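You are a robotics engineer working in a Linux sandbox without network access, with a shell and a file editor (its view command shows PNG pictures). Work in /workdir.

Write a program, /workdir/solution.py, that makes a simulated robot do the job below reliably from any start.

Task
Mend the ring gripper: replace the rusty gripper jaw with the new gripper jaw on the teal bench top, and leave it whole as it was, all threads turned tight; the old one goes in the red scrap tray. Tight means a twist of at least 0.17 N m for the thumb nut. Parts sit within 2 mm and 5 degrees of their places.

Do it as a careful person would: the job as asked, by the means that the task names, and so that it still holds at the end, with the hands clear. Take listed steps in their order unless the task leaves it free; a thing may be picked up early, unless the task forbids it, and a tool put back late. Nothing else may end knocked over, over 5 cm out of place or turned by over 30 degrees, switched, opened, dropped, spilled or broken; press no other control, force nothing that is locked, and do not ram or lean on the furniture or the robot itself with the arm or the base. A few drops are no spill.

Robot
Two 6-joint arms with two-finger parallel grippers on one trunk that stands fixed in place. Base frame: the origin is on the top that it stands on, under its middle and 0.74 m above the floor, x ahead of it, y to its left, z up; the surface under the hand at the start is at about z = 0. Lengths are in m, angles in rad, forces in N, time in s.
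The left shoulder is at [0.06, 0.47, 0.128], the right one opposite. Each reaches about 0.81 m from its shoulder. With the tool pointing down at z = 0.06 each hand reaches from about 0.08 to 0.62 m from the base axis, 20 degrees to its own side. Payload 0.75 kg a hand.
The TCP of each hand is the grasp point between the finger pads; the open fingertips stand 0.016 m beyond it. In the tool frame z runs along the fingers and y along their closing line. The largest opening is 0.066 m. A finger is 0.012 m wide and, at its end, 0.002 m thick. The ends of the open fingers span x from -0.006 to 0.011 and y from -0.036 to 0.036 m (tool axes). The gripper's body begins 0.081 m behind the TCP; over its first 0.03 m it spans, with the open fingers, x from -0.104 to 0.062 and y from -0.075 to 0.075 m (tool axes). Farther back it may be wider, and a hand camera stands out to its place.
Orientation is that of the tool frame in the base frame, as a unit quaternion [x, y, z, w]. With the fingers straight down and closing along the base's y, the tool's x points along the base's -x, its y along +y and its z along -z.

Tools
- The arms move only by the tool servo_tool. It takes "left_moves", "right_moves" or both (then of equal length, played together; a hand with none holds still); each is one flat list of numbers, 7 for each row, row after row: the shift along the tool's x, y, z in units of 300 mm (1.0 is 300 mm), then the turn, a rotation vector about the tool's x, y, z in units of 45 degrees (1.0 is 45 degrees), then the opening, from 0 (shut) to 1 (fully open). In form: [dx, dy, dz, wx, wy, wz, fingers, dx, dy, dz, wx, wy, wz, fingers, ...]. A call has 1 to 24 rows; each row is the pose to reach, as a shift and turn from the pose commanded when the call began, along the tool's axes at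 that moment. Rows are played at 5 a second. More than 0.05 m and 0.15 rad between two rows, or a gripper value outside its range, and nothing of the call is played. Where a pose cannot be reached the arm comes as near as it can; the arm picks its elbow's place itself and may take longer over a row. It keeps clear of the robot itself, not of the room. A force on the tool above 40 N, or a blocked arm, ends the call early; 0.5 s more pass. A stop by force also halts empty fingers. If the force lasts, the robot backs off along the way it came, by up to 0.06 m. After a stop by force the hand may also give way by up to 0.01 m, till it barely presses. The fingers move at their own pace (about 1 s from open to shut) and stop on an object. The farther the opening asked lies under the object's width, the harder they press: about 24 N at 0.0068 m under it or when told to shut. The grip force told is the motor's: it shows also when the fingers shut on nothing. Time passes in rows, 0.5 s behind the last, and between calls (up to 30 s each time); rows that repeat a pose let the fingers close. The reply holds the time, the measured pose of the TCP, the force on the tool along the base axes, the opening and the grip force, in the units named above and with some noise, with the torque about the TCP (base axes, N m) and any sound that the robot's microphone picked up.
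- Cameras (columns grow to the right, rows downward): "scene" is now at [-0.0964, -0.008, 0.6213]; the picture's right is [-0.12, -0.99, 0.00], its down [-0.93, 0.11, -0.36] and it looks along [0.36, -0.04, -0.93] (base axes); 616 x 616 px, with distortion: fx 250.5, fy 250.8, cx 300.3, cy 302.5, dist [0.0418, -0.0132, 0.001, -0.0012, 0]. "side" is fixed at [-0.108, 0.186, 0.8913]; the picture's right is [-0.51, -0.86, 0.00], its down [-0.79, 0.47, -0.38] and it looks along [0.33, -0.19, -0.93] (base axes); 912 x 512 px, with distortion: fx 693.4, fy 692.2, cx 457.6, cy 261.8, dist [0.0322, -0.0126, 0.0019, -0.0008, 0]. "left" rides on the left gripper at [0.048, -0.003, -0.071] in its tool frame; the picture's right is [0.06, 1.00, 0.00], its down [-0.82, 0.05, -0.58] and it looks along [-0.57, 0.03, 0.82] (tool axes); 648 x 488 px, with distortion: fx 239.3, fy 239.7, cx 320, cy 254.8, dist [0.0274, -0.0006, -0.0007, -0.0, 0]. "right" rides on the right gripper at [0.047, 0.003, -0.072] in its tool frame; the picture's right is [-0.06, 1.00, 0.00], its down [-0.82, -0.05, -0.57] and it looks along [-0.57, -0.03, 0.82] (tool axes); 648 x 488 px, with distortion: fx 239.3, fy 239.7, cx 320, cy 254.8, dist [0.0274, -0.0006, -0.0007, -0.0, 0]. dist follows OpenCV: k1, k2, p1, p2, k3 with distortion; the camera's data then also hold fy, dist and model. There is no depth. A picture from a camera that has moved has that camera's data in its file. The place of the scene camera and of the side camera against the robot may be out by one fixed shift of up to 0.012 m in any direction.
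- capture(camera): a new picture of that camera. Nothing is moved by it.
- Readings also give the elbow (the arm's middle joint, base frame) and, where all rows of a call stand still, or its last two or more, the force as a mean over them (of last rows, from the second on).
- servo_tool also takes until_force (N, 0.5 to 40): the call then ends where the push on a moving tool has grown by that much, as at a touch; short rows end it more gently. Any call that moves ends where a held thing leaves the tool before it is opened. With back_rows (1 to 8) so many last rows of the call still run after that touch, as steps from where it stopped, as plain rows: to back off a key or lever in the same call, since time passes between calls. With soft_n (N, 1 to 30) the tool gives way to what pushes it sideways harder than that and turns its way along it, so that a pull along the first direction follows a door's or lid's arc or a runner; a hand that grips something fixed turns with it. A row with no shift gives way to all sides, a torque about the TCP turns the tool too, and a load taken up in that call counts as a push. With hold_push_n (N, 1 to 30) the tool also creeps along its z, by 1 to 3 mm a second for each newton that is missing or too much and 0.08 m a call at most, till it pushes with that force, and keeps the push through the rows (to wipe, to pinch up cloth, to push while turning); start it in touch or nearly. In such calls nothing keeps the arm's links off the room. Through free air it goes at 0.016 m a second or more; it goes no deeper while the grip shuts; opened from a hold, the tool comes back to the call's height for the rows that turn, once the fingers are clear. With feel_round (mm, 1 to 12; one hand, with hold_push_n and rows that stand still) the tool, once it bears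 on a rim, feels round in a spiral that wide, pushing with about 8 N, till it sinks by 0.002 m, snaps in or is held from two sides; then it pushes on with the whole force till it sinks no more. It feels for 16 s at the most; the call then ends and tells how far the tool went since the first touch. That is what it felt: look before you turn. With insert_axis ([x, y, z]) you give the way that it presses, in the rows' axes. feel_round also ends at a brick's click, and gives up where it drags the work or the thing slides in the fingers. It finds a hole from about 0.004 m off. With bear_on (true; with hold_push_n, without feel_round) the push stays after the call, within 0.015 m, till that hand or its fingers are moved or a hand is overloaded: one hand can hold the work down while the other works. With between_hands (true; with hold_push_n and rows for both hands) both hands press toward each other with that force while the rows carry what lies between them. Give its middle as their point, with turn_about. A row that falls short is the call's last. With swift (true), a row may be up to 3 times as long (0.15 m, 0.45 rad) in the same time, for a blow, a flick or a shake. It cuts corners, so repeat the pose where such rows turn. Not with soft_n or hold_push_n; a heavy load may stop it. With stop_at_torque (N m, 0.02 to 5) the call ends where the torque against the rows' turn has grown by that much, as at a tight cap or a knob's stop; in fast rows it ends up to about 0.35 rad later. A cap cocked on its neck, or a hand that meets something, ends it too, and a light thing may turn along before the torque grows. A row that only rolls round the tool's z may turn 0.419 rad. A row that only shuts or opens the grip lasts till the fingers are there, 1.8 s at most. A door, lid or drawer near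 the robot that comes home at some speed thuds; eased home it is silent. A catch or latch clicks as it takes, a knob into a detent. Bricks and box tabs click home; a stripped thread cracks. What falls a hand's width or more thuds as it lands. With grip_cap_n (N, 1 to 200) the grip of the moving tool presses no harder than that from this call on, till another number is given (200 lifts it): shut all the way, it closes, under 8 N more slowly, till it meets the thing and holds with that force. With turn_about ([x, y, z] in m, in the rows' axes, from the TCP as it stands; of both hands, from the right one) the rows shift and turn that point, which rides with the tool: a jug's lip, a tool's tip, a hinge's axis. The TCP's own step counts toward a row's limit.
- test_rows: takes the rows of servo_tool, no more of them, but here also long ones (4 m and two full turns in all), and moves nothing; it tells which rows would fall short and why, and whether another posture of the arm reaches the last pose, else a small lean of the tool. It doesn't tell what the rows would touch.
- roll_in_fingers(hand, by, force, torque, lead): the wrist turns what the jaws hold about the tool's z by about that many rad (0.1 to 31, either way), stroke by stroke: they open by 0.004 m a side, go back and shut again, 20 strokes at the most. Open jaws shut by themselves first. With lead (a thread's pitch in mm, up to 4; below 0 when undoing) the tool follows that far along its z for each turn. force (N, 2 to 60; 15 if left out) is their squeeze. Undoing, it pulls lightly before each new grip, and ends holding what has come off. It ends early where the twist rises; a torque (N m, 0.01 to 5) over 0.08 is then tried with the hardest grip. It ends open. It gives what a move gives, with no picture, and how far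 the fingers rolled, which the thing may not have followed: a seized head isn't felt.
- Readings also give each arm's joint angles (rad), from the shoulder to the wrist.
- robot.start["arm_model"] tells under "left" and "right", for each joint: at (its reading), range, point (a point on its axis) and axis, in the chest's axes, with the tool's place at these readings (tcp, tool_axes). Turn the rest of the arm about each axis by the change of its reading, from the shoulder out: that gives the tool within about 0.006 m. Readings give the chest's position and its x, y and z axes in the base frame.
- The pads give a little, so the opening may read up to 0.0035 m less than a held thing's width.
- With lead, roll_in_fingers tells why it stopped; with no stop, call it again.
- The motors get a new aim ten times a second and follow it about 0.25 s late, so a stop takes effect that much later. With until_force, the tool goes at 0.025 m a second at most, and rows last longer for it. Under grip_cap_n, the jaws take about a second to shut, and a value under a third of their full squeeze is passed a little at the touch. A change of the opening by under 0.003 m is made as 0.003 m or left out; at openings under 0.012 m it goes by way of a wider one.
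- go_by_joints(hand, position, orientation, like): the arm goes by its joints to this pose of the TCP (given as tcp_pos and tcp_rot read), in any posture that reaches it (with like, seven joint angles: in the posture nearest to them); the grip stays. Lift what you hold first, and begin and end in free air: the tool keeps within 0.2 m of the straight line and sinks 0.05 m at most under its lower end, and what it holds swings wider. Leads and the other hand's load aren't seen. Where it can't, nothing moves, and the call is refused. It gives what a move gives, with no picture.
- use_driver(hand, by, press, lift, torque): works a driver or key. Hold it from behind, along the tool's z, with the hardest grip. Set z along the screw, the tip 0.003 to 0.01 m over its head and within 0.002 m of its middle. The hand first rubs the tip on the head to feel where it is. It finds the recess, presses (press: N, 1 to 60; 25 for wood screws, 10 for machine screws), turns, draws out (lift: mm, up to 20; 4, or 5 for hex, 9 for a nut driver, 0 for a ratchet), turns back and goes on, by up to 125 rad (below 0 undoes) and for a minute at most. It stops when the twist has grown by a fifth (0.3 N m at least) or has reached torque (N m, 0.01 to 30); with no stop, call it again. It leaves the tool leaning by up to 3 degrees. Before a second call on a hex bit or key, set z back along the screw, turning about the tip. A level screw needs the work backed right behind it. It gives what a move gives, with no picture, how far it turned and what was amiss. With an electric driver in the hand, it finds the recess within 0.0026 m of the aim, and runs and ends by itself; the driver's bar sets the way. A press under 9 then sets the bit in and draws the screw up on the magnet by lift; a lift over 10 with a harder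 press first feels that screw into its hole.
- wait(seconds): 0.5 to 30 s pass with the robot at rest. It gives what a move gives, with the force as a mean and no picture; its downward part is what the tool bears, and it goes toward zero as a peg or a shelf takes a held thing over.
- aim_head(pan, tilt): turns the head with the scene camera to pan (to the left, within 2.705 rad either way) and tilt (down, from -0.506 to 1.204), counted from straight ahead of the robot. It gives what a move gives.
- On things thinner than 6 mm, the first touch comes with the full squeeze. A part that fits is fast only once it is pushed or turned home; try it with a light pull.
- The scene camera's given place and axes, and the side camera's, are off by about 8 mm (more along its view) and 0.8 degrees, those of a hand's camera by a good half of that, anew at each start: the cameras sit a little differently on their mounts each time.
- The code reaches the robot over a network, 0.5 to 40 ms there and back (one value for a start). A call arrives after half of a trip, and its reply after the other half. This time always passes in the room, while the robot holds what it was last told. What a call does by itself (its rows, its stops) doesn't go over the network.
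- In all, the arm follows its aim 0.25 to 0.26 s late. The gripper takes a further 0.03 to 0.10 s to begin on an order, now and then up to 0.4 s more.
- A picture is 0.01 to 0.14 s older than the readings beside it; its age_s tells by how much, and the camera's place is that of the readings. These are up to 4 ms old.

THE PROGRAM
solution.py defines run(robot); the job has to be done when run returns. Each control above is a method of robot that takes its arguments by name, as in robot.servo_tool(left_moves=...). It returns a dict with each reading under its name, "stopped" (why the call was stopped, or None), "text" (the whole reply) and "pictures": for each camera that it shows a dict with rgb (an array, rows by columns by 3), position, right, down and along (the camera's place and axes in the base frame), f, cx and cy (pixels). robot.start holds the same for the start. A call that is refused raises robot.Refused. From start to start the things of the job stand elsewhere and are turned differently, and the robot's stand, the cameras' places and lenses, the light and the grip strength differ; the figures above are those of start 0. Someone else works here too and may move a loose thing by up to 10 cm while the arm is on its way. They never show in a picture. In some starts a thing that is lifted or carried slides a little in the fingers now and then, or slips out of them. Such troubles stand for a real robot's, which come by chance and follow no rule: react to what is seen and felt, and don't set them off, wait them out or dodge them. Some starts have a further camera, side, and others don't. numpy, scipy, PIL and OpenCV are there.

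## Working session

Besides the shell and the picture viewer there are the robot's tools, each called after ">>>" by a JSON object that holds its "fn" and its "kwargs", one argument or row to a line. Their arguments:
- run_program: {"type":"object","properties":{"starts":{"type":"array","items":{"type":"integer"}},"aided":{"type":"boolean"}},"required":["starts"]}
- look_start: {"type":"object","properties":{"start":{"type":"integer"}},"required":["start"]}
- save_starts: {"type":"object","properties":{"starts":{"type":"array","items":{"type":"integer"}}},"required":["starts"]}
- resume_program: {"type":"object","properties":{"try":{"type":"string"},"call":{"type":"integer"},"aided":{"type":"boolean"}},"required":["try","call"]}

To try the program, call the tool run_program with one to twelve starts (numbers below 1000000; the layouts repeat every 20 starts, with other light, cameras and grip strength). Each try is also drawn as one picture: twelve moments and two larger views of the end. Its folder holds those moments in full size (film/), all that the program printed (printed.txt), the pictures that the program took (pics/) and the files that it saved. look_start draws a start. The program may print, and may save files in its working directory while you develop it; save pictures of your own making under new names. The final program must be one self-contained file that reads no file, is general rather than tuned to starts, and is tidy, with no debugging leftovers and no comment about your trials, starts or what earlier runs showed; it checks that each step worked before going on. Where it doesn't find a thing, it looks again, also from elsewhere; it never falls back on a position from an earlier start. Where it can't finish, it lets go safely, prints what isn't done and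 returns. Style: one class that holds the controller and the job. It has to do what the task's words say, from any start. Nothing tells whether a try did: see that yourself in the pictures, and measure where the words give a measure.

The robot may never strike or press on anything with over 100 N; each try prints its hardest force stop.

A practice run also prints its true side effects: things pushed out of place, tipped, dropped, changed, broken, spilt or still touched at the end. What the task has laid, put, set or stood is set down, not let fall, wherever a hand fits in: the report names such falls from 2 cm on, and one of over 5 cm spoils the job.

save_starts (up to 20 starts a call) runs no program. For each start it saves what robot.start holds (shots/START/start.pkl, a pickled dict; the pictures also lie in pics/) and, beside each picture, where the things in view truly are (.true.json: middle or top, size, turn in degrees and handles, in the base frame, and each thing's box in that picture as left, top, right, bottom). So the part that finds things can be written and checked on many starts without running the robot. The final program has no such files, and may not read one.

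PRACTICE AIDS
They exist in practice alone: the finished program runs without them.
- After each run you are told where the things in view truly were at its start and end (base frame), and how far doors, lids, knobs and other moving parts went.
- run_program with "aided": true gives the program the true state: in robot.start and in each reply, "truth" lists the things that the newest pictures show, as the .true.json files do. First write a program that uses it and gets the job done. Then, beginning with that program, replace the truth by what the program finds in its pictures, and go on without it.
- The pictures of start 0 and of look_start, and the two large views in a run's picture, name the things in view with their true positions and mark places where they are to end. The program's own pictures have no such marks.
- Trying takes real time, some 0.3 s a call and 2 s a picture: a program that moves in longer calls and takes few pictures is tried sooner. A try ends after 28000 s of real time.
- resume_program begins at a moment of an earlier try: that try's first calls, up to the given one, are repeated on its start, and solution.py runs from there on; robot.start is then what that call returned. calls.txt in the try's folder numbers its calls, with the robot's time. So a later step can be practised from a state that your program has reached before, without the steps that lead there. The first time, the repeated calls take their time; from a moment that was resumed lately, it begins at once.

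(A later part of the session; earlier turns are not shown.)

View /workdir/v/scenes.png

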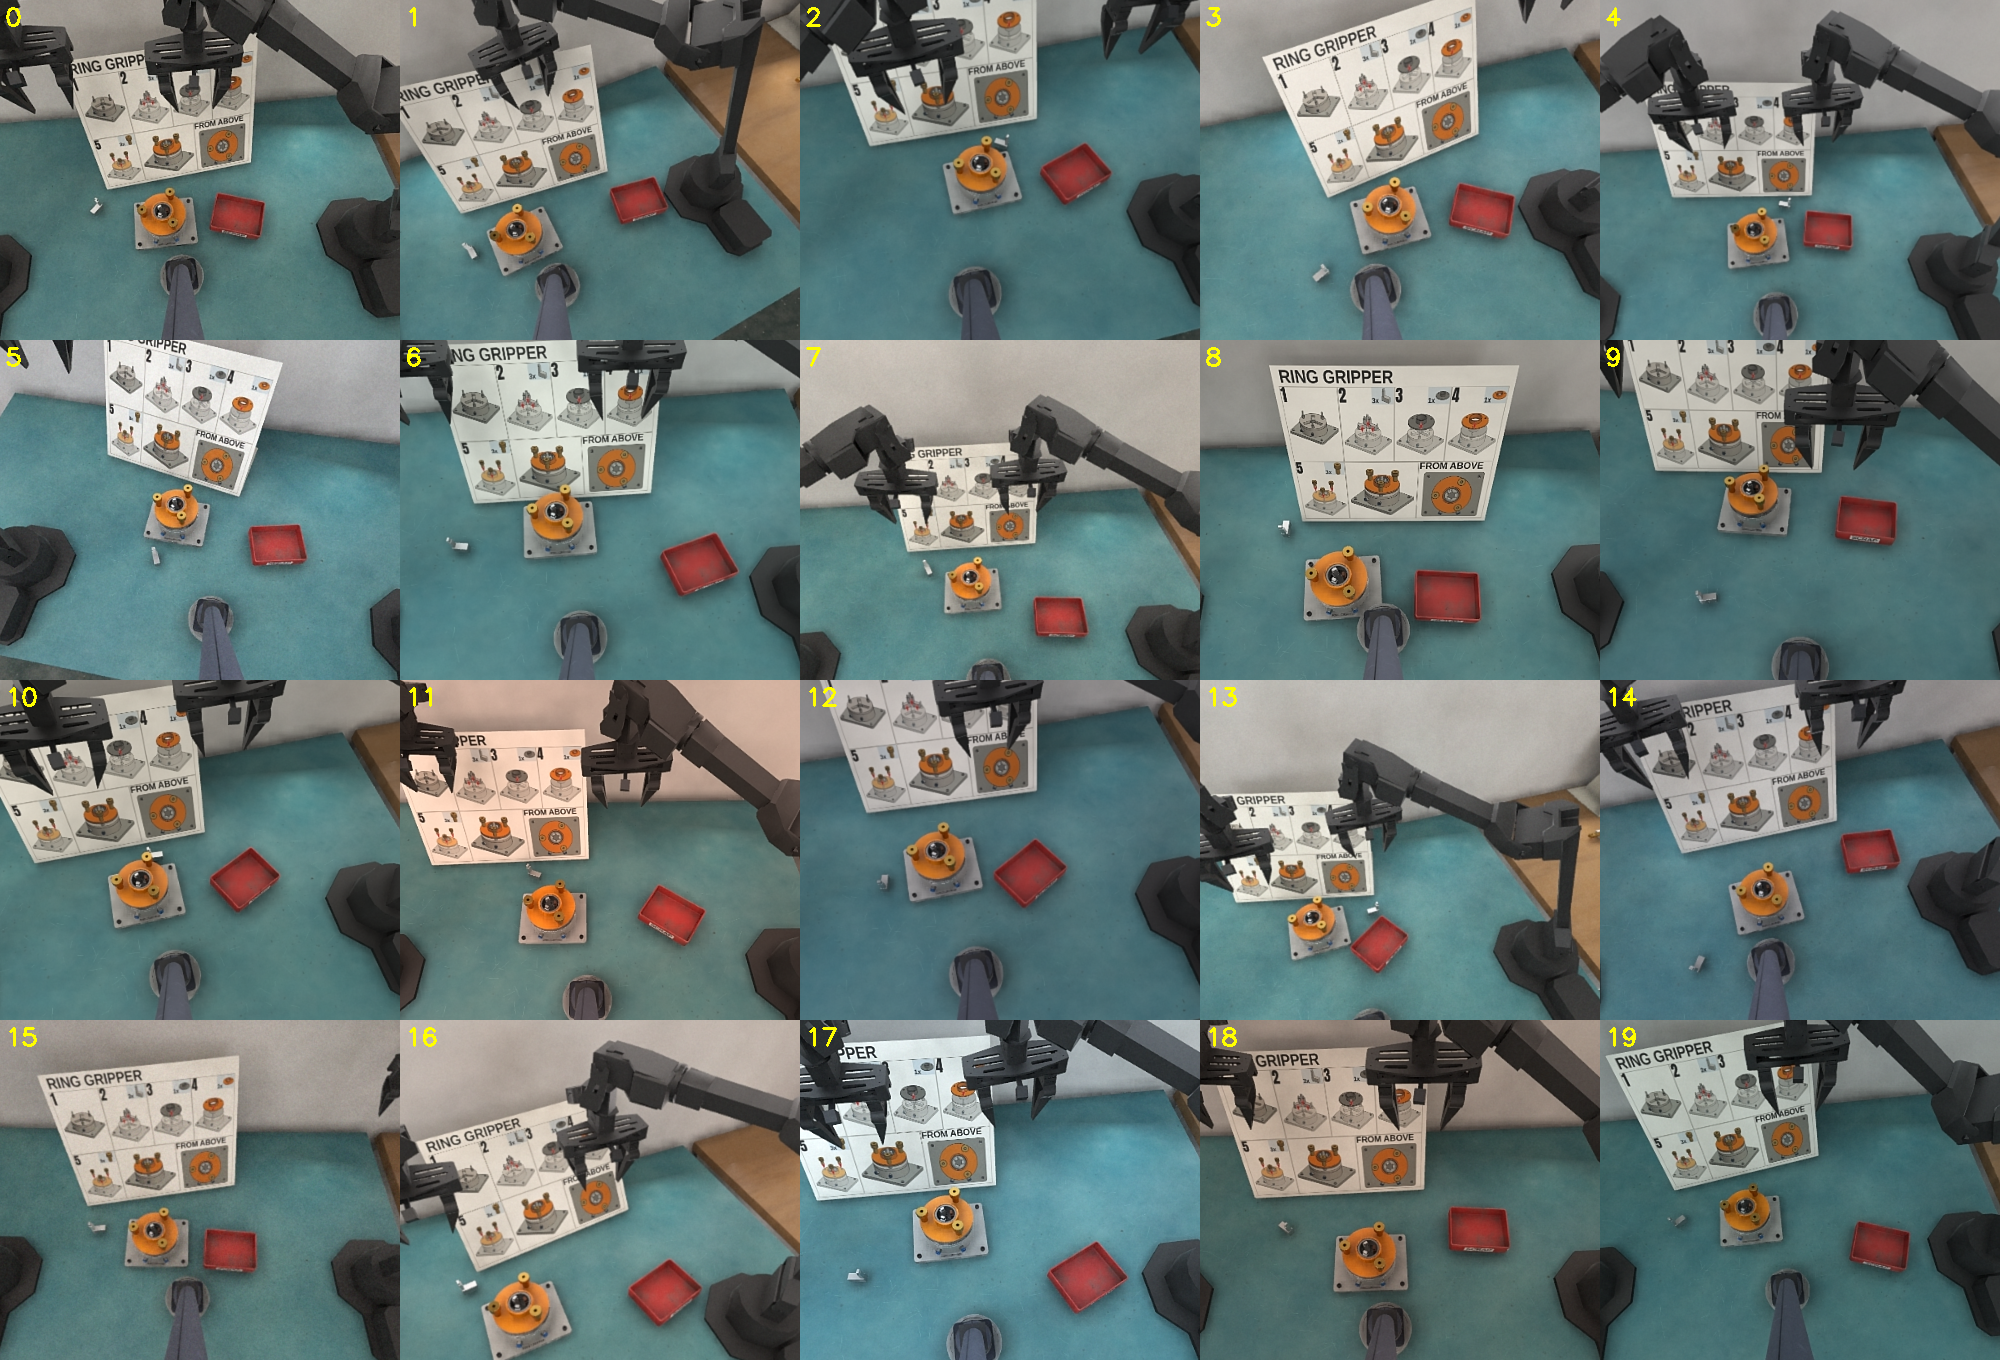

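```bash
cd /workdir; python3 -c "
import json,pickle,glob,numpy as np
for s in range(20):
    d=pickle.load(open(f'shots/{s}/start.pkl','rb'))
    th={}
    for f in sorted(glob.glob(f'shots/{s}/pics/*.true.json')):
        for t in json.load(open(f))['things']:
            n=t['name']
            if n=='gripper jaw' and t['centre'][2]<0.03: n='new'
            th[n]=t
    f=lambda n:(th[n]['centre'][:2],th[n]['yaw']) if n in th else None
    print(s,len(d['pictures']),'ring',f('guard ring'),'rusty',f('rusty gripper jaw')[1],'new',f('new'),'tray',f('scrap tray'),'leaf',f('leaflet'),np.round(d['left_tcp_pos'],2),np.round(d['right_tcp_pos'],2))
"
python3 -c "
import pickle,numpy as np,cv2
d=pickle.load(open('shots/8/start.pkl','rb'))
im=d['pictures']['side']['rgb'][...,::-1].copy()
cv2.imwrite('v/a.png',cv2.resize(im,None,fx=2,fy=2,interpolation=cv2.INTER_CUBIC))
"
```

```text
0 4 ring ([0.15, 0.03], -90.0) rusty -90.0 new ([0.208, 0.207], 138.0) tray ([0.144, -0.161], -109.0) leaf ([0.386, -0.016], -84.0) [0.29 0.2  0.28] [ 0.28 -0.06  0.27]
1 4 ring ([0.15, 0.03], -90.0) rusty -90.0 new ([0.175, 0.157], -172.0) tray ([0.11, -0.286], -100.0) leaf ([0.361, -0.068], -99.0) [0.32 0.16 0.3 ] [ 0.33 -0.12  0.24]
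2 4 ring ([0.25, -0.07], -90.0) rusty -90.0 new ([0.338, -0.141], 54.0) tray ([0.215, -0.284], -72.0) leaf ([0.5, -0.042], -92.0) [0.29 0.01 0.24] [ 0.32 -0.35  0.25]
3 4 ring ([0.15, -0.07], -90.0) rusty -90.0 new ([0.066, 0.105], 116.0) tray ([0.11, -0.277], -121.0) leaf ([0.376, -0.132], -80.0) [0.4  0.47 0.3 ] [ 0.33 -0.39  0.3 ]
4 4 ring ([0.2, 0.03], -90.0) rusty -90.0 new ([0.309, -0.059], 72.0) tray ([0.208, -0.168], -104.0) leaf ([0.455, 0.053], -96.0) [0.34 0.11 0.24] [ 0.33 -0.13  0.24]
5 4 ring ([0.25, 0.13], -90.0) rusty -90.0 new ([0.128, 0.16], -156.0) tray ([0.222, -0.137], -77.0) leaf ([0.493, 0.163], -101.0) [0.27 0.32 0.37] [ 0.4  -0.47  0.2 ]
6 4 ring ([0.25, 0.03], -90.0) rusty -90.0 new ([0.222, 0.246], -99.0) tray ([0.135, -0.261], -75.0) leaf ([0.43, 0.015], -91.0) [0.35 0.22 0.24] [ 0.34 -0.1   0.24]
7 4 ring ([0.25, 0.03], -90.0) rusty -90.0 new ([0.324, 0.161], -156.0) tray ([0.147, -0.201], -96.0) leaf ([0.503, 0.026], -90.0) [0.32 0.15 0.24] [ 0.34 -0.11  0.24]
8 4 ring ([0.1, 0.08], -90.0) rusty -90.0 new ([0.245, 0.206], -5.0) tray None leaf None [0.37 0.39 0.28] [ 0.3  -0.47  0.33]
9 4 ring ([0.35, 0.13], -90.0) rusty -90.0 new ([0.12, 0.196], -77.0) tray ([0.334, -0.128], -94.0) leaf ([0.559, 0.195], -86.0) [0.29 0.3  0.35] [ 0.29 -0.02  0.24]
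10 4 ring ([0.2, 0.03], -90.0) rusty -90.0 new ([0.293, -0.01], -94.0) tray ([0.183, -0.199], -64.0) leaf ([0.437, 0.066], -90.0) [0.28 0.09 0.28] [ 0.31 -0.16  0.28]
11 4 ring ([0.2, 0.08], -90.0) rusty -90.0 new ([0.322, 0.134], -113.0) tray ([0.199, -0.207], -125.0) leaf ([0.463, 0.205], -88.0) [0.39 0.3  0.24] [ 0.35 -0.08  0.24]
12 4 ring ([0.25, 0.03], -90.0) rusty -90.0 new ([0.239, 0.157], -10.0) tray ([0.193, -0.157], -60.0) leaf ([0.525, -0.03], -93.0) [0.38 0.26 0.24] [ 0.34 -0.1   0.24]
13 4 ring ([0.3, 0.08], -90.0) rusty -90.0 new ([0.318, -0.085], 93.0) tray ([0.209, -0.076], -57.0) leaf ([0.52, 0.08], -103.0) [0.32 0.16 0.24] [ 0.34 -0.09  0.24]
14 4 ring ([0.15, -0.02], -90.0) rusty -90.0 new ([0.042, 0.155], -34.0) tray ([0.214, -0.307], -98.0) leaf ([0.431, -0.051], -91.0) [0.34 0.1  0.24] [ 0.29 -0.21  0.29]
15 4 ring ([0.15, 0.08], -90.0) rusty -90.0 new ([0.185, 0.235], -84.0) tray None leaf None [0.33 0.47 0.34] [ 0.4  -0.47  0.2 ]
16 4 ring ([0.25, -0.02], -90.0) rusty -90.0 new ([0.371, 0.074], -84.0) tray ([0.188, -0.32], -76.0) leaf ([0.525, -0.149], -85.0) [0.35 0.08 0.24] [ 0.35 -0.23  0.24]
17 4 ring ([0.25, 0.03], -90.0) rusty -90.0 new ([0.165, 0.226], 83.0) tray ([0.105, -0.245], -65.0) leaf ([0.464, 0.117], -91.0) [0.32 0.15 0.24] [ 0.34 -0.11  0.24]
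18 4 ring ([0.15, 0.03], -90.0) rusty -90.0 new ([0.239, 0.228], 52.0) tray ([0.22, -0.218], -95.0) leaf ([0.432, 0.109], -88.0) [0.33 0.26 0.25] [ 0.28 -0.06  0.28]
19 4 ring ([0.2, 0.08], -90.0) rusty -90.0 new ([0.214, 0.264], -52.0) tray ([0.09, -0.238], -110.0) leaf ([0.447, 0.096], -80.0) [0.44 0.41 0.24] [ 0.29 -0.04  0.27]
```

View /workdir/v/a.png

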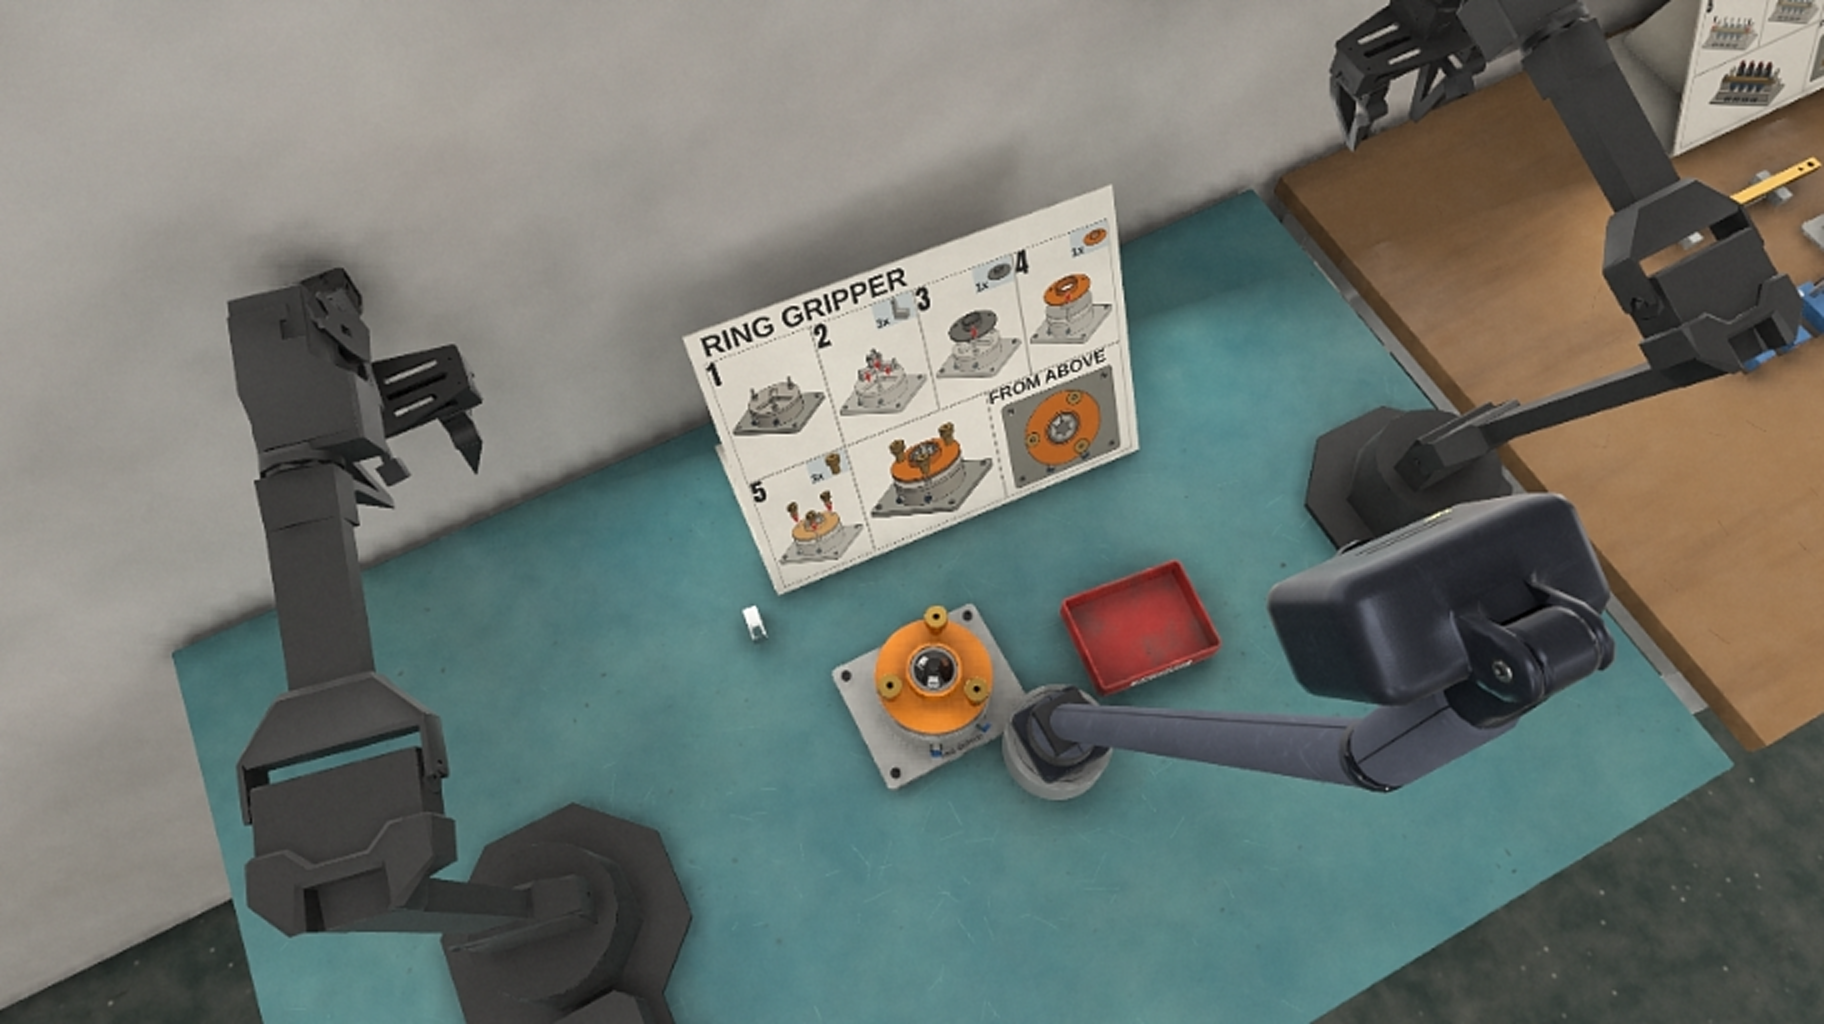

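```bash
cd /workdir; cat > solution.py <<'EOF'
import numpy as np, os, sys, pickle
from scipy.spatial.transform import Rotation as Rot

def down(yaw, pitch=0.0):
    return Rot.from_euler('z', yaw).as_matrix() @ Rot.from_euler('y', -pitch).as_matrix() @ np.diag([-1., 1, -1])

class J:
    def __init__(s, robot):
        s.r = robot; s.last = robot.start; s.grip = {'left': 1., 'right': 1.}
    def pose(s, h):
        return np.array(s.last[h + '_tcp_pos']), Rot.from_quat(s.last[h + '_tcp_rot']).as_matrix()
    def move(s, h, p, R, step=0.03, **kw):
        p0, R0 = s.pose(h)
        d = R0.T @ (np.array(p) - p0); w = Rot.from_matrix(R0.T @ R).as_rotvec()
        n = int(max(1, np.ceil(np.linalg.norm(d) / step), np.ceil(np.linalg.norm(w) / 0.12)))
        rows = []
        for i in range(1, n + 1):
            rows += list(d * i / n / 0.3) + list(w * i / n / (np.pi / 4)) + [s.grip[h]]
        s.last = s.r.servo_tool(**{h + '_moves': [float(x) for x in rows]}, **kw)
        p1, R1 = s.pose(h)
        print('move', h, np.round(p, 4), 'err', np.round((p1 - p) * 1000, 1), np.round(np.degrees(Rot.from_matrix(R1 @ R.T).as_rotvec()), 2), s.last['stopped'], list(s.last['pictures']), s.last[h+'_contact_force'])

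def run(robot):
    print(os.getcwd(), [a for a in dir(robot) if not a.startswith('_')])
    j = J(robot)
    c = np.array([0.25, 0.03, 0])
    j.move('right', [0.3, -0.3, 0.26], down(0))
    print(j.last['text'])
    j.move('left', c + [0.0, 0, 0.2], down(0))
    j.move('left', c + [0.0, 0, 0.2], down(0))
    r = robot.capture(camera='left'); print(r['text']); print(r.keys())
    j.move('left', c + [0.0, 0, 0.14], down(0))
    j.move('left', c + [0.0, 0, 0.14], down(0))
    robot.capture(camera='left')
    j.move('left', c + [0.02, 0, 0.14], down(0, -0.5))
    robot.capture(camera='left')
    j.move('left', c + [0.0, 0.0, 0.14], down(-1.57, 0))
    robot.capture(camera='left')
    j.move('left', c + [0.0, 0.12, 0.08], down(-1.57, 0.3))
    robot.capture(camera='left')
    j.move('left', c + [0.0, 0.12, 0.16], down(-1.57, 0.3))
    j.move('left', [0.324, 0.161, 0.09], down(-1.57, 0))
    robot.capture(camera='left')
    j.move('left', [0.324, 0.161, 0.09], down(-0.3, 0))
    robot.capture(camera='left')
    j.move('left', [0.324, 0.161, 0.2], down(0, 0))
    for y in (0.15, 0.03, -0.08):
        j.move('left', [0.39, y, 0.2], down(0, 0.4))
        robot.capture(camera='left')
EOF
```

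```text
(no output)
```

>>> {"fn": "run_program", "kwargs": {
  "starts": [7],
  "aided": true
}}

```text
start 7: the program ran to its end; ended at 23 s after 25 calls; force stops 0; side effects: none; picture: runs/002_start7/film.png
truly, at the start (base frame, m): gripper jaw middle [0.324, 0.161, 0.024], turned -156.0 degrees; gripper jaw middle [0.272, 0.043, 0.066], turned 30.0 degrees; gripper jaw middle [0.228, 0.043, 0.066], turned 150.0 degrees; jaw cover middle [0.25, 0.03, 0.072], turned -90.0 degrees; guard ring middle [0.25, 0.03, 0.075], turned -90.0 degrees; thumb nut middle [0.289, 0.008, 0.086], turned -90.0 degrees; thumb nut middle [0.25, 0.075, 0.086], turned -90.0 degrees; thumb nut middle [0.211, 0.008, 0.086], turned -90.0 degrees; rusty gripper jaw middle [0.25, 0.005, 0.066], turned -90.0 degrees; red scrap tray top [0.147, -0.201, 0.004], turned -96.0 degrees; leaflet middle [0.503, 0.026, 0.133], turned -90.0 degrees; scrap tray middle [0.147, -0.201, 0.015], turned -96.0 degrees
truly, at the end (base frame, m): gripper jaw middle [0.324, 0.161, 0.024], turned -156.0 degrees; gripper jaw middle [0.272, 0.043, 0.066], turned 30.0 degrees; gripper jaw middle [0.228, 0.043, 0.066], turned 150.0 degrees; jaw cover middle [0.25, 0.03, 0.072], turned -90.0 degrees; guard ring middle [0.25, 0.03, 0.075], turned -90.0 degrees; thumb nut middle [0.289, 0.008, 0.086], turned -90.0 degrees; thumb nut middle [0.25, 0.075, 0.086], turned -90.0 degrees; thumb nut middle [0.211, 0.008, 0.086], turned -90.0 degrees; rusty gripper jaw middle [0.25, 0.005, 0.066], turned -90.0 degrees; red scrap tray top [0.147, -0.201, 0.004], turned -96.0 degrees; leaflet middle [0.503, 0.026, 0.133], turned -90.0 degrees; scrap tray middle [0.147, -0.201, 0.015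], turned -96.0 degrees
/workdir/runs/002_start7 ['Refused', 'start']
move right [ 0.3  -0.3   0.26] err [ 3.6  1.8 -0.8] [ 0.    0.23 -0.11] None [] [9.4, 6.4, 4.2]
time_s: 2.0
left_tcp_pos: [0.3231, 0.1456, 0.2443]
left_tcp_rot: [0.0, 1.0, 0.004, -0.004]
left_contact_force: [2.4, -1.3, 2.2]
left_wrist_torque: [0.2, 0.18, -0.02]
left_width: 0.066
left_gripper_force: 0.0
left_joint angles: [0.89, 0.215, 0.0, 1.237, 0.0, 1.702, 0.888]
left_elbow: [0.137, 0.3752, 0.4079]
right_tcp_pos: [0.3036, -0.2982, 0.2592]
right_tcp_rot: [0.001, 1.0, 0.0, -0.002]
right_contact_force: [9.4, 6.4, 4.2]
right_wrist_torque: [0.16, -0.39, -0.02]
right_width: 0.066
right_gripper_force: 0.0
right_joint angles: [0.613, -0.197, 0.0, 1.684, 0.003, 1.658, 0.613]
right_elbow: [0.06, -0.47, 0.434]
right joints allow a turn about the tool's z of: [2.443, -3.665]
chest position: [0.0001, 0.0, 0.1277]
chest axes: [[1.0, 0.0, 0.0], [0.0, 1.0, 0.0], [0.0, 0.0, 1.0]]
head pan, tilt: [-0.087, 1.011]
move left [0.25 0.03 0.2 ] err [-0.5  0.7  3.2] [ 0.23 -0.23 -0.23] None [] [-5.2, 14.5, -5.4]
move left [0.25 0.03 0.2 ] err [ 0.2 -0.9  2.3] [-0.34 -0.46  0.11] None [] [1.4, -3.0, 4.8]
taken
dict_keys(['stopped', 'text', 'taken', 'truth', 'pictures'])
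move left [0.25 0.03 0.14] err [ 0.4 -1.8  2.1] [-0.34 -0.11  0.23] None [] [0.6, -1.6, 4.6]
move left [0.25 0.03 0.14] err [-0.4 -0.1 -1.3] [ 0.    0.11 -0.23] None [] [-0.4, -2.1, 5.0]
move left [0.27 0.03 0.14] err [-0.2  3.  -3.6] [ 0.28 -0.3   0.17] None [] [-10.3, 16.0, -3.9]
move left [0.25 0.03 0.14] err [  1.9  -1.4 -15.2] [1.94 1.3  0.44] None [] [7.5, -16.7, 1.3]
move left [0.25 0.15 0.08] err [ 1.4 -0.8  4. ] [-0.47 -0.03 -0.78] None [] [7.0, -9.4, -0.9]
move left [0.25 0.15 0.16] err [-2.2  4.5 -5.6] [-0.22  0.32 -0.09] None [] [0.9, -0.6, -7.7]
move left [0.324 0.161 0.09 ] err [-1.  -3.5 15.7] [-1.78 -0.97 -0.05] None [] [-7.4, 7.9, -3.2]
move left [0.324 0.161 0.09 ] err [ 1.3 -2.1  1.3] [ 0.08 -0.24  0.17] None [] [-2.2, 3.0, 0.8]
move left [0.324 0.161 0.2  ] err [  0.1  -0.2 -19.2] [ 1.83  1.37 -0.11] None [] [1.5, -1.0, -6.6]
move left [0.39 0.15 0.2 ] err [2.  2.  5.4] [-0.34  0.66  0.52] None [] [8.4, -10.7, 3.0]
move left [0.39 0.03 0.2 ] err [-2.4  2.  14.5] [-1.24 -1.57 -0.25] None [] [-8.5, 16.7, -6.8]
move left [ 0.39 -0.08  0.2 ] err [-0.1 63.5  7.4] [-0.4  -0.87 -0.32] None [] [-5.2, 10.5, -3.7]
```

```bash
cd /workdir; ls runs/002_start7 runs/002_start7/pics; cat runs/002_start7/calls.txt | cut -c1-200 | head -30; cat > mont.py <<'EOF'
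import sys,cv2,numpy as np,glob
def mont(files,out,cols=2,scale=1.0,crop=None):
    ims=[]
    for f in files:
        im=cv2.imread(f)
        if crop: im=im[crop[1]:crop[3],crop[0]:crop[2]]
        im=cv2.resize(im,None,fx=scale,fy=scale,interpolation=cv2.INTER_CUBIC if scale>1 else cv2.INTER_AREA)
        cv2.putText(im,f.split('/')[-1][:-4],(5,18),0,0.6,(0,255,255),2)
        ims.append(im)
    H=max(i.shape[0] for i in ims);W=max(i.shape[1] for i in ims)
    ims=[np.pad(i,((0,H-i.shape[0]),(0,W-i.shape[1]),(0,0))) for i in ims]
    while len(ims)%cols: ims.append(np.zeros_like(ims[0]))
    cv2.imwrite(out,np.vstack([np.hstack(ims[i:i+cols]) for i in range(0,len(ims),cols)]))
if __name__=='__main__':
    a=sys.argv
    crop=None
    if ',' in a[3]: crop=[int(x) for x in a[3].split(',')]; fs=a[4:]
    else: fs=a[3:]
    mont(fs,'v/m.png',int(a[1]),float(a[2]),crop)
EOF
python3 mont.py 3 1 $(ls runs/002_start7/pics/*left.png | tail -n 10 | head -9)
```

```text
runs/002_start7:
calls.txt
film
film.png
pics
printed.txt
solution.py

runs/002_start7/pics:
000_left.json
000_left.png
000_right.json
000_right.png
000_scene.json
000_scene.png
000_side.json
000_side.png
004_left.json
004_left.png
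008_left.json
008_left.png
010_left.json
010_left.png
013_left.json
013_left.png
015_left.json
015_left.png
018_left.json
018_left.png
021_left.json
021_left.png
024_left.json
024_left.png
026_left.json
026_left.png
029_left.json
029_left.png
1 2.0 s servo_tool
2 3.6 s servo_tool
3 4.3 s servo_tool
4 4.4 s capture
5 5.5 s servo_tool
6 6.2 s servo_tool
7 6.3 s capture
8 7.8 s servo_tool
9 7.8 s capture
10 11.2 s servo_tool
11 11.2 s capture
12 12.7 s servo_tool
13 12.7 s capture
14 13.9 s servo_tool
15 15.2 s servo_tool
16 15.2 s capture
17 18.0 s servo_tool
18 18.0 s capture
19 19.3 s servo_tool
20 20.7 s servo_tool
21 20.7 s capture
22 22.4 s servo_tool
23 22.4 s capture
24 23.4 s servo_tool
25 23.4 s capture
```

View /workdir/v/m.png

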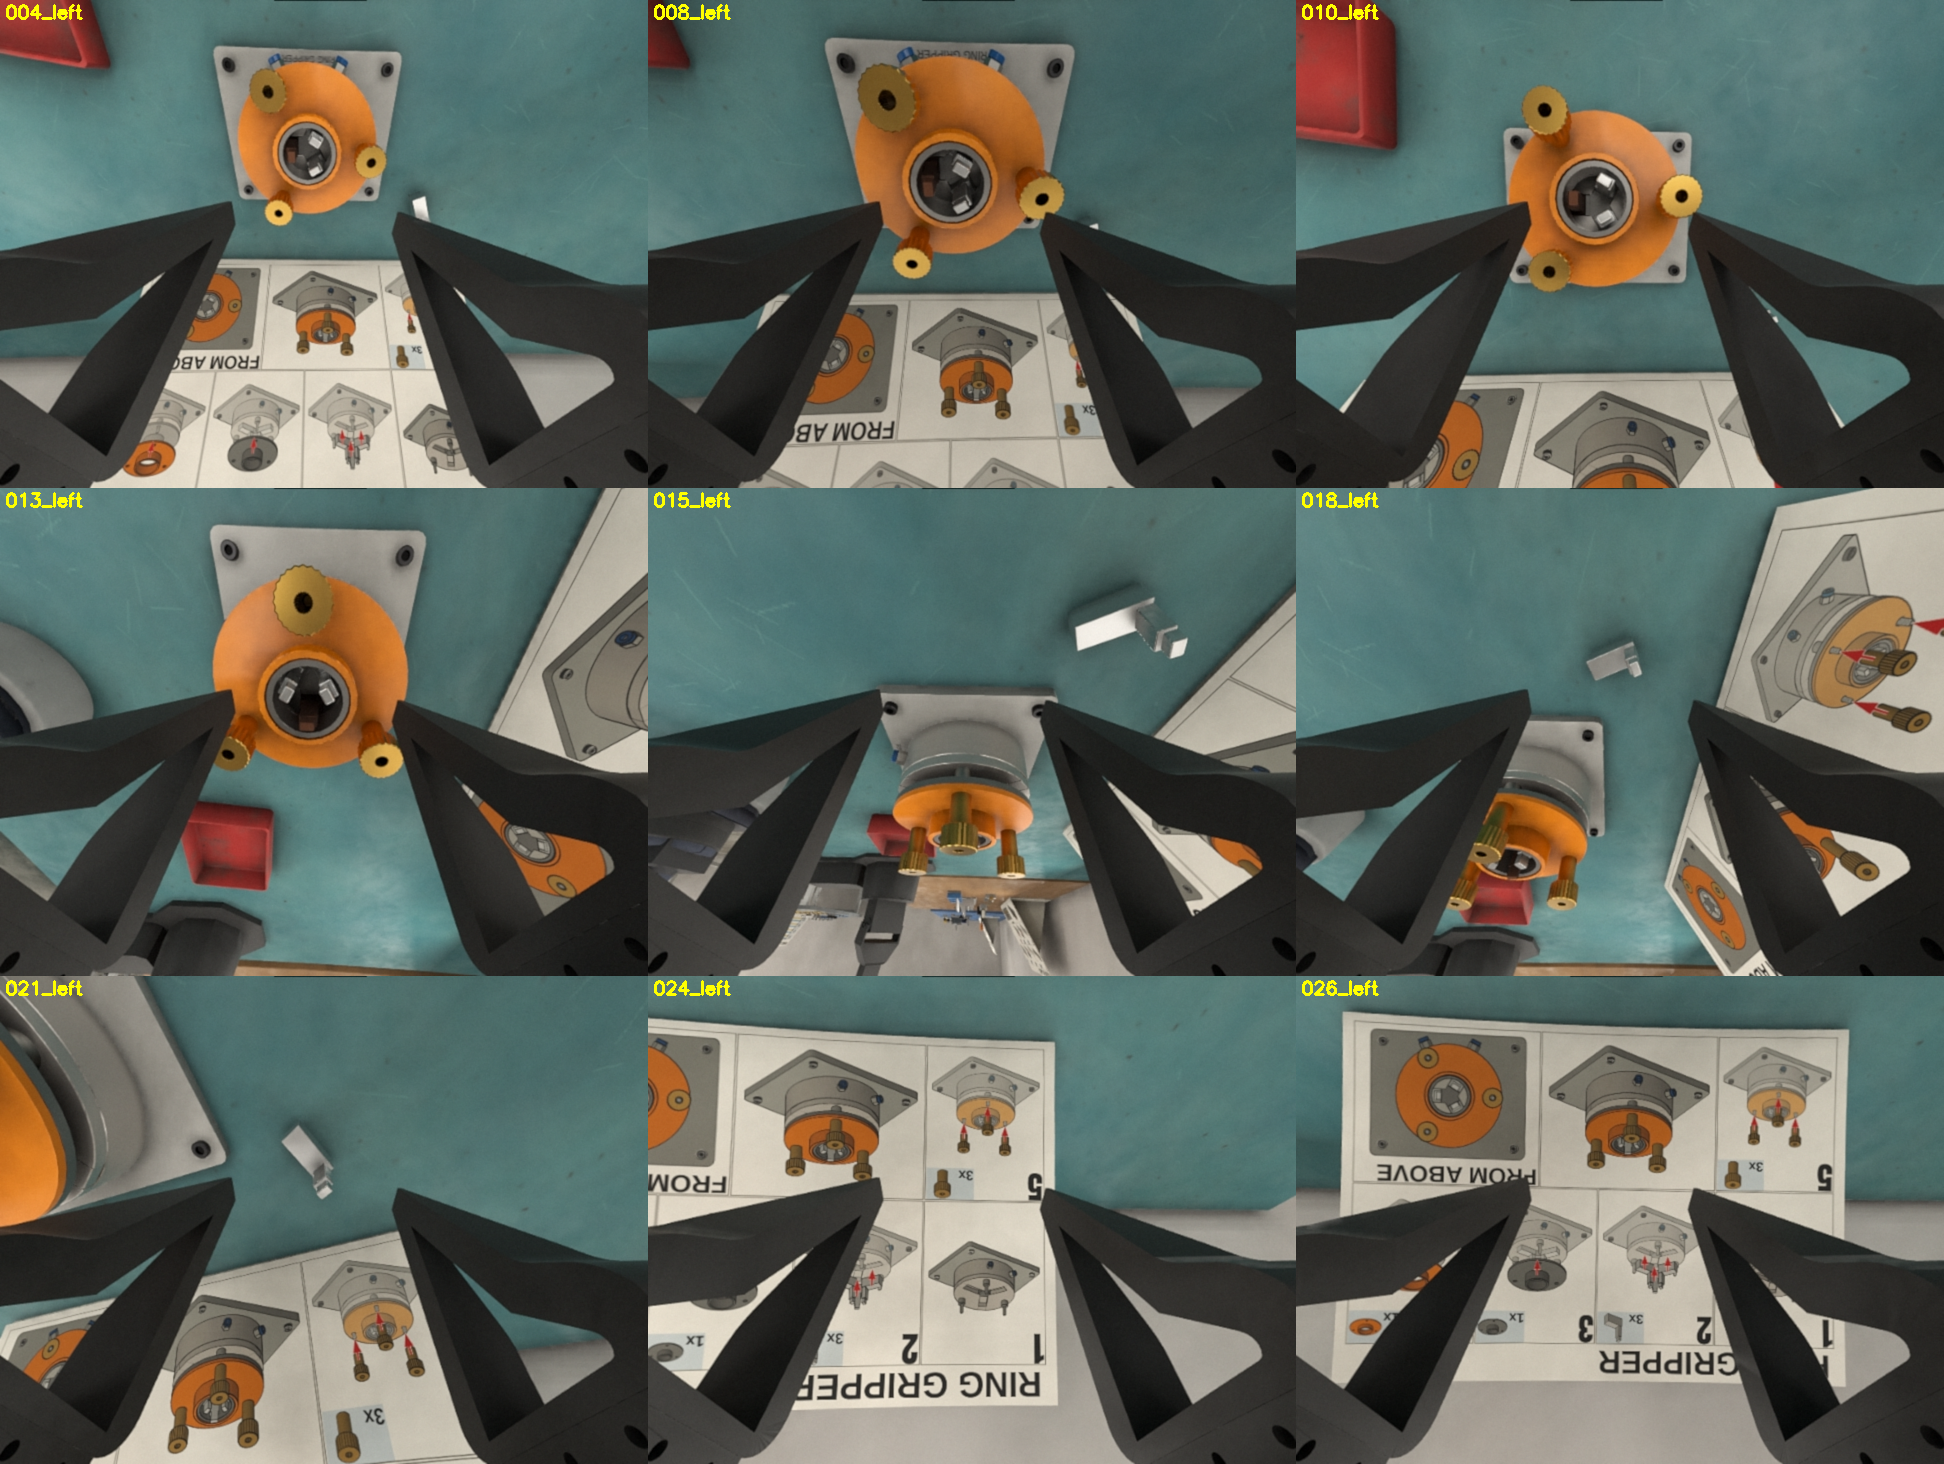

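```bash
cd /workdir; python3 -c "
import cv2,numpy as np
P='runs/002_start7/pics/'
def c(f,x,y,w,h,s):
    return cv2.resize(cv2.imread(P+f)[y:y+h,x:x+w],None,fx=s,fy=s,interpolation=cv2.INTER_CUBIC)
a=np.hstack([c('015_left.png',220,190,200,210,4),c('010_left.png',200,90,210,210,4)])
b=np.hstack([c('015_left.png',410,80,140,105,6),c('021_left.png',260,135,100,105,6)])
b=np.pad(b,((0,0),(0,a.shape[1]-b.shape[1]),(0,0)))
cv2.imwrite('v/a.png',np.vstack([a,b]))
"
```

```text
(no output)
```

View /workdir/v/a.png

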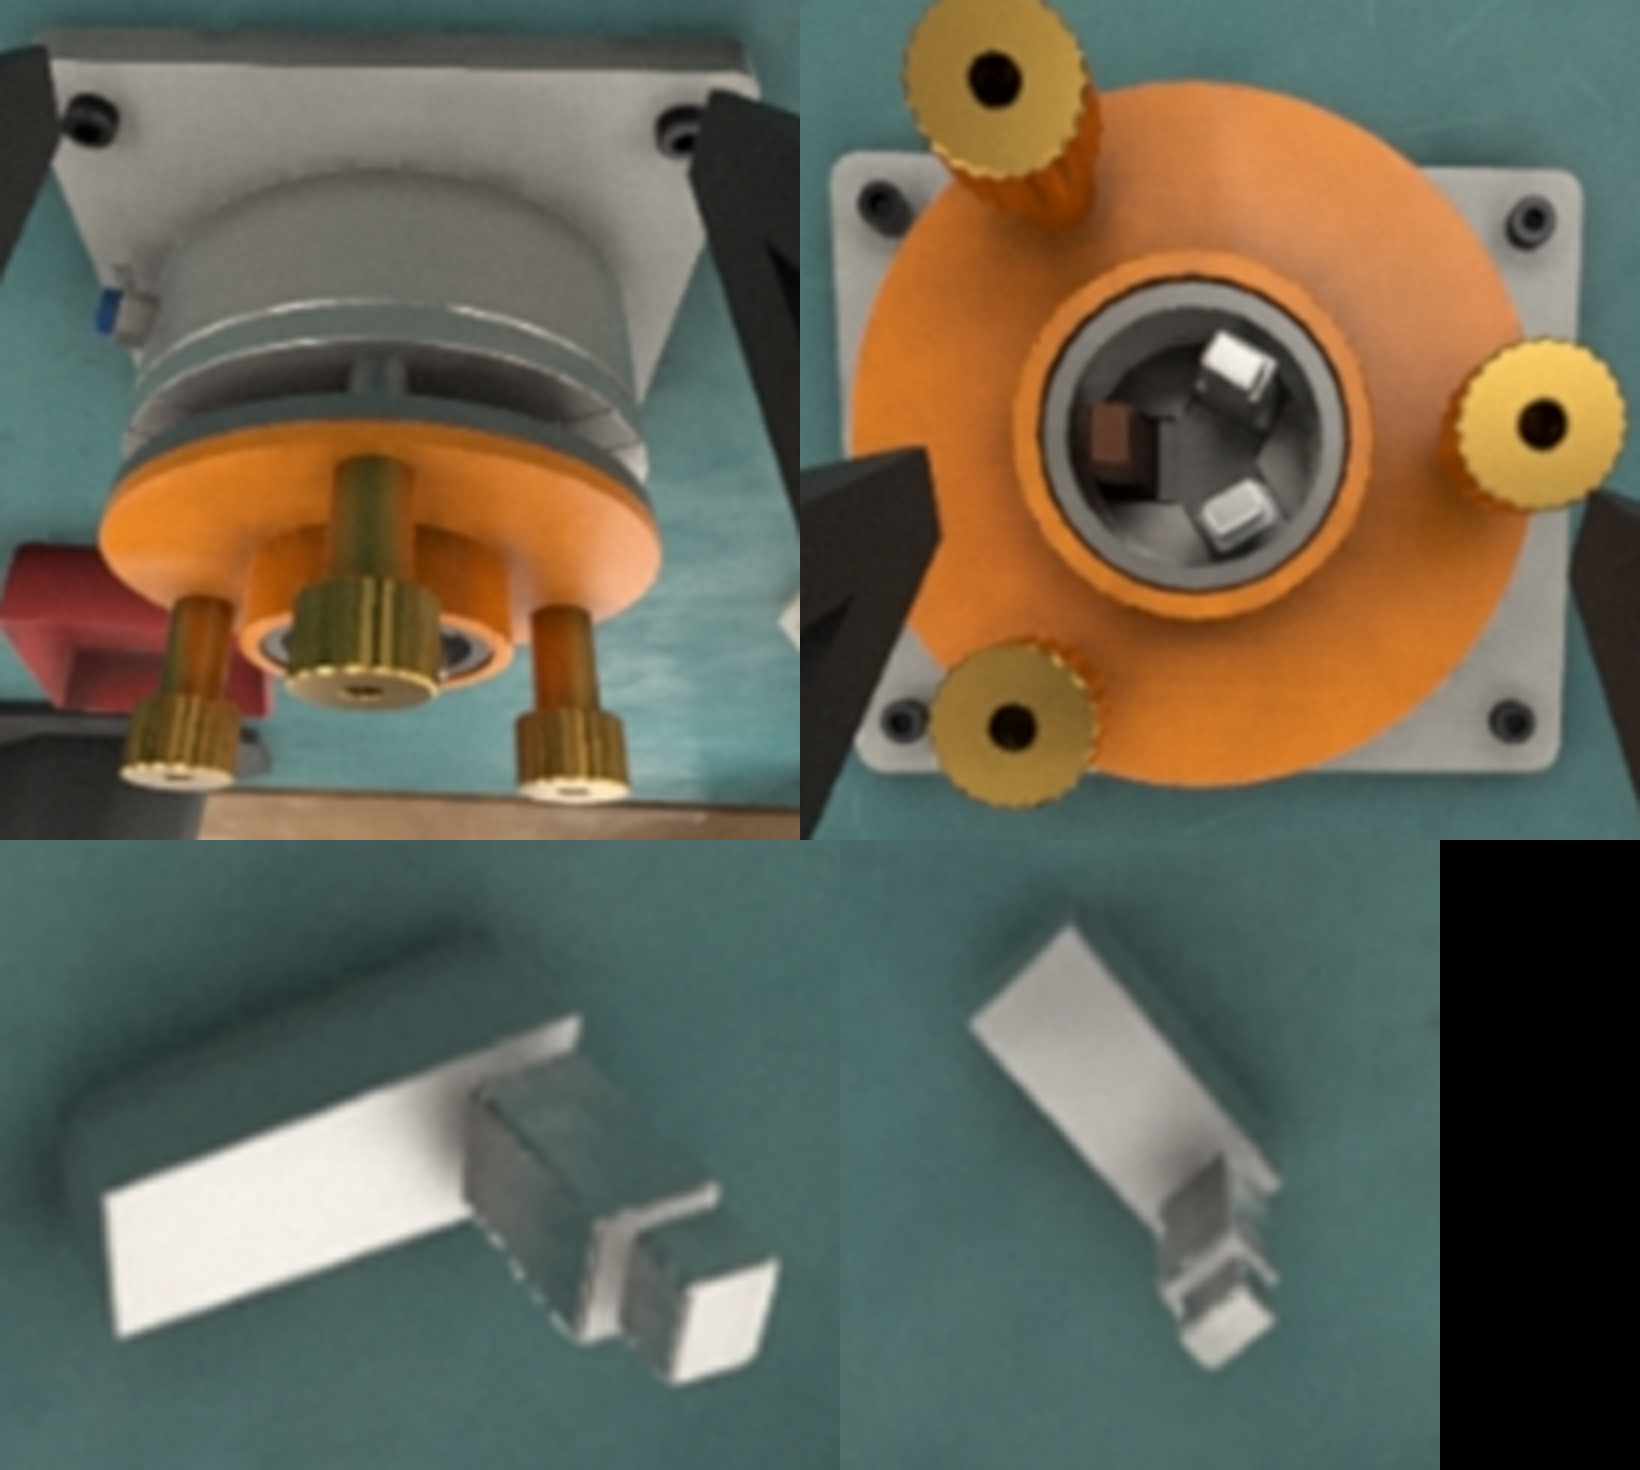

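```bash
cd /workdir; cat > dev.py <<'EOF'
"""Development helpers (logging proxy, kinematics)."""
import numpy as np, pickle, time
from scipy.spatial.transform import Rotation as Rot

class Log:
    def __init__(s, robot):
        s._r = robot; s.start = robot.start; s.Refused = robot.Refused
        s.f = open('log.pkl', 'wb'); s.n = 0; s.note = None
        pickle.dump(('start', {}, robot.start, None), s.f)
    def mark(s, kind, data):
        pickle.dump(('mark', kind, data, None), s.f); s.f.flush()
    def __getattr__(s, name):
        fn = getattr(s._r, name)
        def call(**kw):
            r = fn(**kw); s.n += 1
            pickle.dump((name, kw, r, s.note), s.f); s.f.flush()
            return r
        return call

def load(path):
    out = []
    with open(path + '/log.pkl', 'rb') as f:
        while True:
            try: out.append(pickle.load(f))
            except EOFError: return out

IDX = [0, 1, 3, 4, 5, 6]
class Kin:
    def __init__(s, start, h):
        m = start['arm_model'][h]
        s.q0 = np.array(m['at'])[IDX]; s.pt = np.array(m['point'])[IDX] + start['chest position']
        s.ax = np.array(m['axis'])[IDX]; s.ax /= np.linalg.norm(s.ax, axis=1)[:, None]
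        s.T0 = np.eye(4); s.T0[:3, :3] = Rot.from_matrix(np.array(m['tool_axes']).T).as_matrix(); s.T0[:3, 3] = np.array(m['tcp']) + start['chest position']
    def fk(s, q, jac=False):
        T = np.eye(4); A = []; P = []
        for i in range(6):
            A.append(T[:3, :3] @ s.ax[i]); P.append(T[:3, :3] @ s.pt[i] + T[:3, 3])
            E = np.eye(4); E[:3, :3] = Rot.from_rotvec(s.ax[i] * (q[i] - s.q0[i])).as_matrix(); E[:3, 3] = s.pt[i] - E[:3, :3] @ s.pt[i]
            T = T @ E
        T = T @ s.T0
        if not jac: return T
        A = np.array(A)
        return T, np.vstack([np.cross(A, T[:3, 3] - np.array(P)).T, A.T])
    def ik(s, T, q):
        q = np.array(q, float)
        for _ in range(50):
            F, J = s.fk(q, True)
            e = np.r_[T[:3, 3] - F[:3, 3], Rot.from_matrix(T[:3, :3] @ F[:3, :3].T).as_rotvec()]
            d = np.linalg.solve(J.T @ J + 1e-6 * np.eye(6), J.T @ e)
            q += d * min(1, 0.3 / max(1e-9, np.abs(d).max()))
            if np.abs(d).max() < 1e-7: break
        return q

def pose(r, h):
    T = np.eye(4); T[:3, :3] = Rot.from_quat(r[h + '_tcp_rot']).as_matrix(); T[:3, 3] = r[h + '_tcp_pos']; return T
def down(p, yaw, pitch=0.0):
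    T = np.eye(4); T[:3, 3] = p
    T[:3, :3] = Rot.from_euler('z', yaw).as_matrix() @ Rot.from_euler('y', -pitch).as_matrix() @ np.diag([-1., 1, -1]); return T

class Drv:
    def __init__(s, robot):
        s.r = Log(robot); s.last = robot.start; s.grip = {'left': 1., 'right': 1.}
        s.kin = {h: Kin(robot.start, h) for h in s.grip}
        s.cmd = {h: pose(robot.start, h) for h in s.grip}
    def q(s, h): return np.array(s.last[h + '_joint angles'])[IDX]
    def rows(s, h, Ts, **kw):
        rows = []
        for T in Ts:
            D = np.linalg.inv(s.cmd[h]) @ T
            rows += list(D[:3, 3] / 0.3) + list(Rot.from_matrix(D[:3, :3]).as_rotvec() / (np.pi / 4)) + [s.grip[h]]
        s.cmd[h] = Ts[-1]; s.r.note = (h, Ts[-1])
        s.last = s.r.servo_tool(**{h + '_moves': [float(x) for x in rows]}, **kw)
        return s.last
    def move(s, h, T, step=0.03, hold=0, **kw):
        C = s.cmd[h]; d = T[:3, 3] - C[:3, 3]; w = Rot.from_matrix(T[:3, :3] @ C[:3, :3].T).as_rotvec()
        n = int(max(1, np.ceil(np.linalg.norm(d) / step), np.ceil(np.linalg.norm(w) / 0.12)))
        Ts = []
        for i in range(1, n + 1):
            X = np.eye(4); X[:3, 3] = C[:3, 3] + d * i / n; X[:3, :3] = Rot.from_rotvec(w * i / n).as_matrix() @ C[:3, :3]; Ts.append(X)
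        Ts += [Ts[-1]] * hold
        for i in range(0, len(Ts), 24): r = s.rows(h, Ts[i:i + 24], **kw)
        return r
EOF
cat > solution.py <<'EOF'
import sys; sys.path.insert(0, '/workdir')
from dev import *
def run(robot):
    d = Drv(robot); h = 'left'
    d.move('right', down([0.3, -0.3, 0.26], 0))
    T = down([0.25, 0.03, 0.16], 0)
    d.move(h, T)
    d.r.capture(camera=h)
    k = d.kin[h]; qc = k.ik(T, d.q(h))
    for j in range(6):
        for a in list(range(1, 9)) + list(range(7, -9, -1)) + list(range(-7, 1)):
            q = qc.copy(); q[j] += a * 0.006
            d.r.mark('sweep', (j, a, q))
            d.rows(h, [k.fk(q)])
            if a % 4 == 0: d.r.capture(camera=h)
    for g in (0.8, 0.6, 0.4, 0.2, 0.1, 0):
        d.grip[h] = g; r = d.move(h, T, hold=2); d.r.capture(camera=h); print(g, r['left_width'], r['left_gripper_force'])
    d.grip[h] = 1
    for yaw in (0.5, 1.0, 0, -0.5, -1, -1.5, -2, -2.5, -3):
        d.move(h, down([0.25, 0.03, 0.16], yaw)); d.r.capture(camera=h)
    print(d.r.test_rows(left_moves=[0,0,0,0,0,1,1])['text'])
    print(d.r.wait(seconds=1)['text'])
EOF
```

```text
(no output)
```

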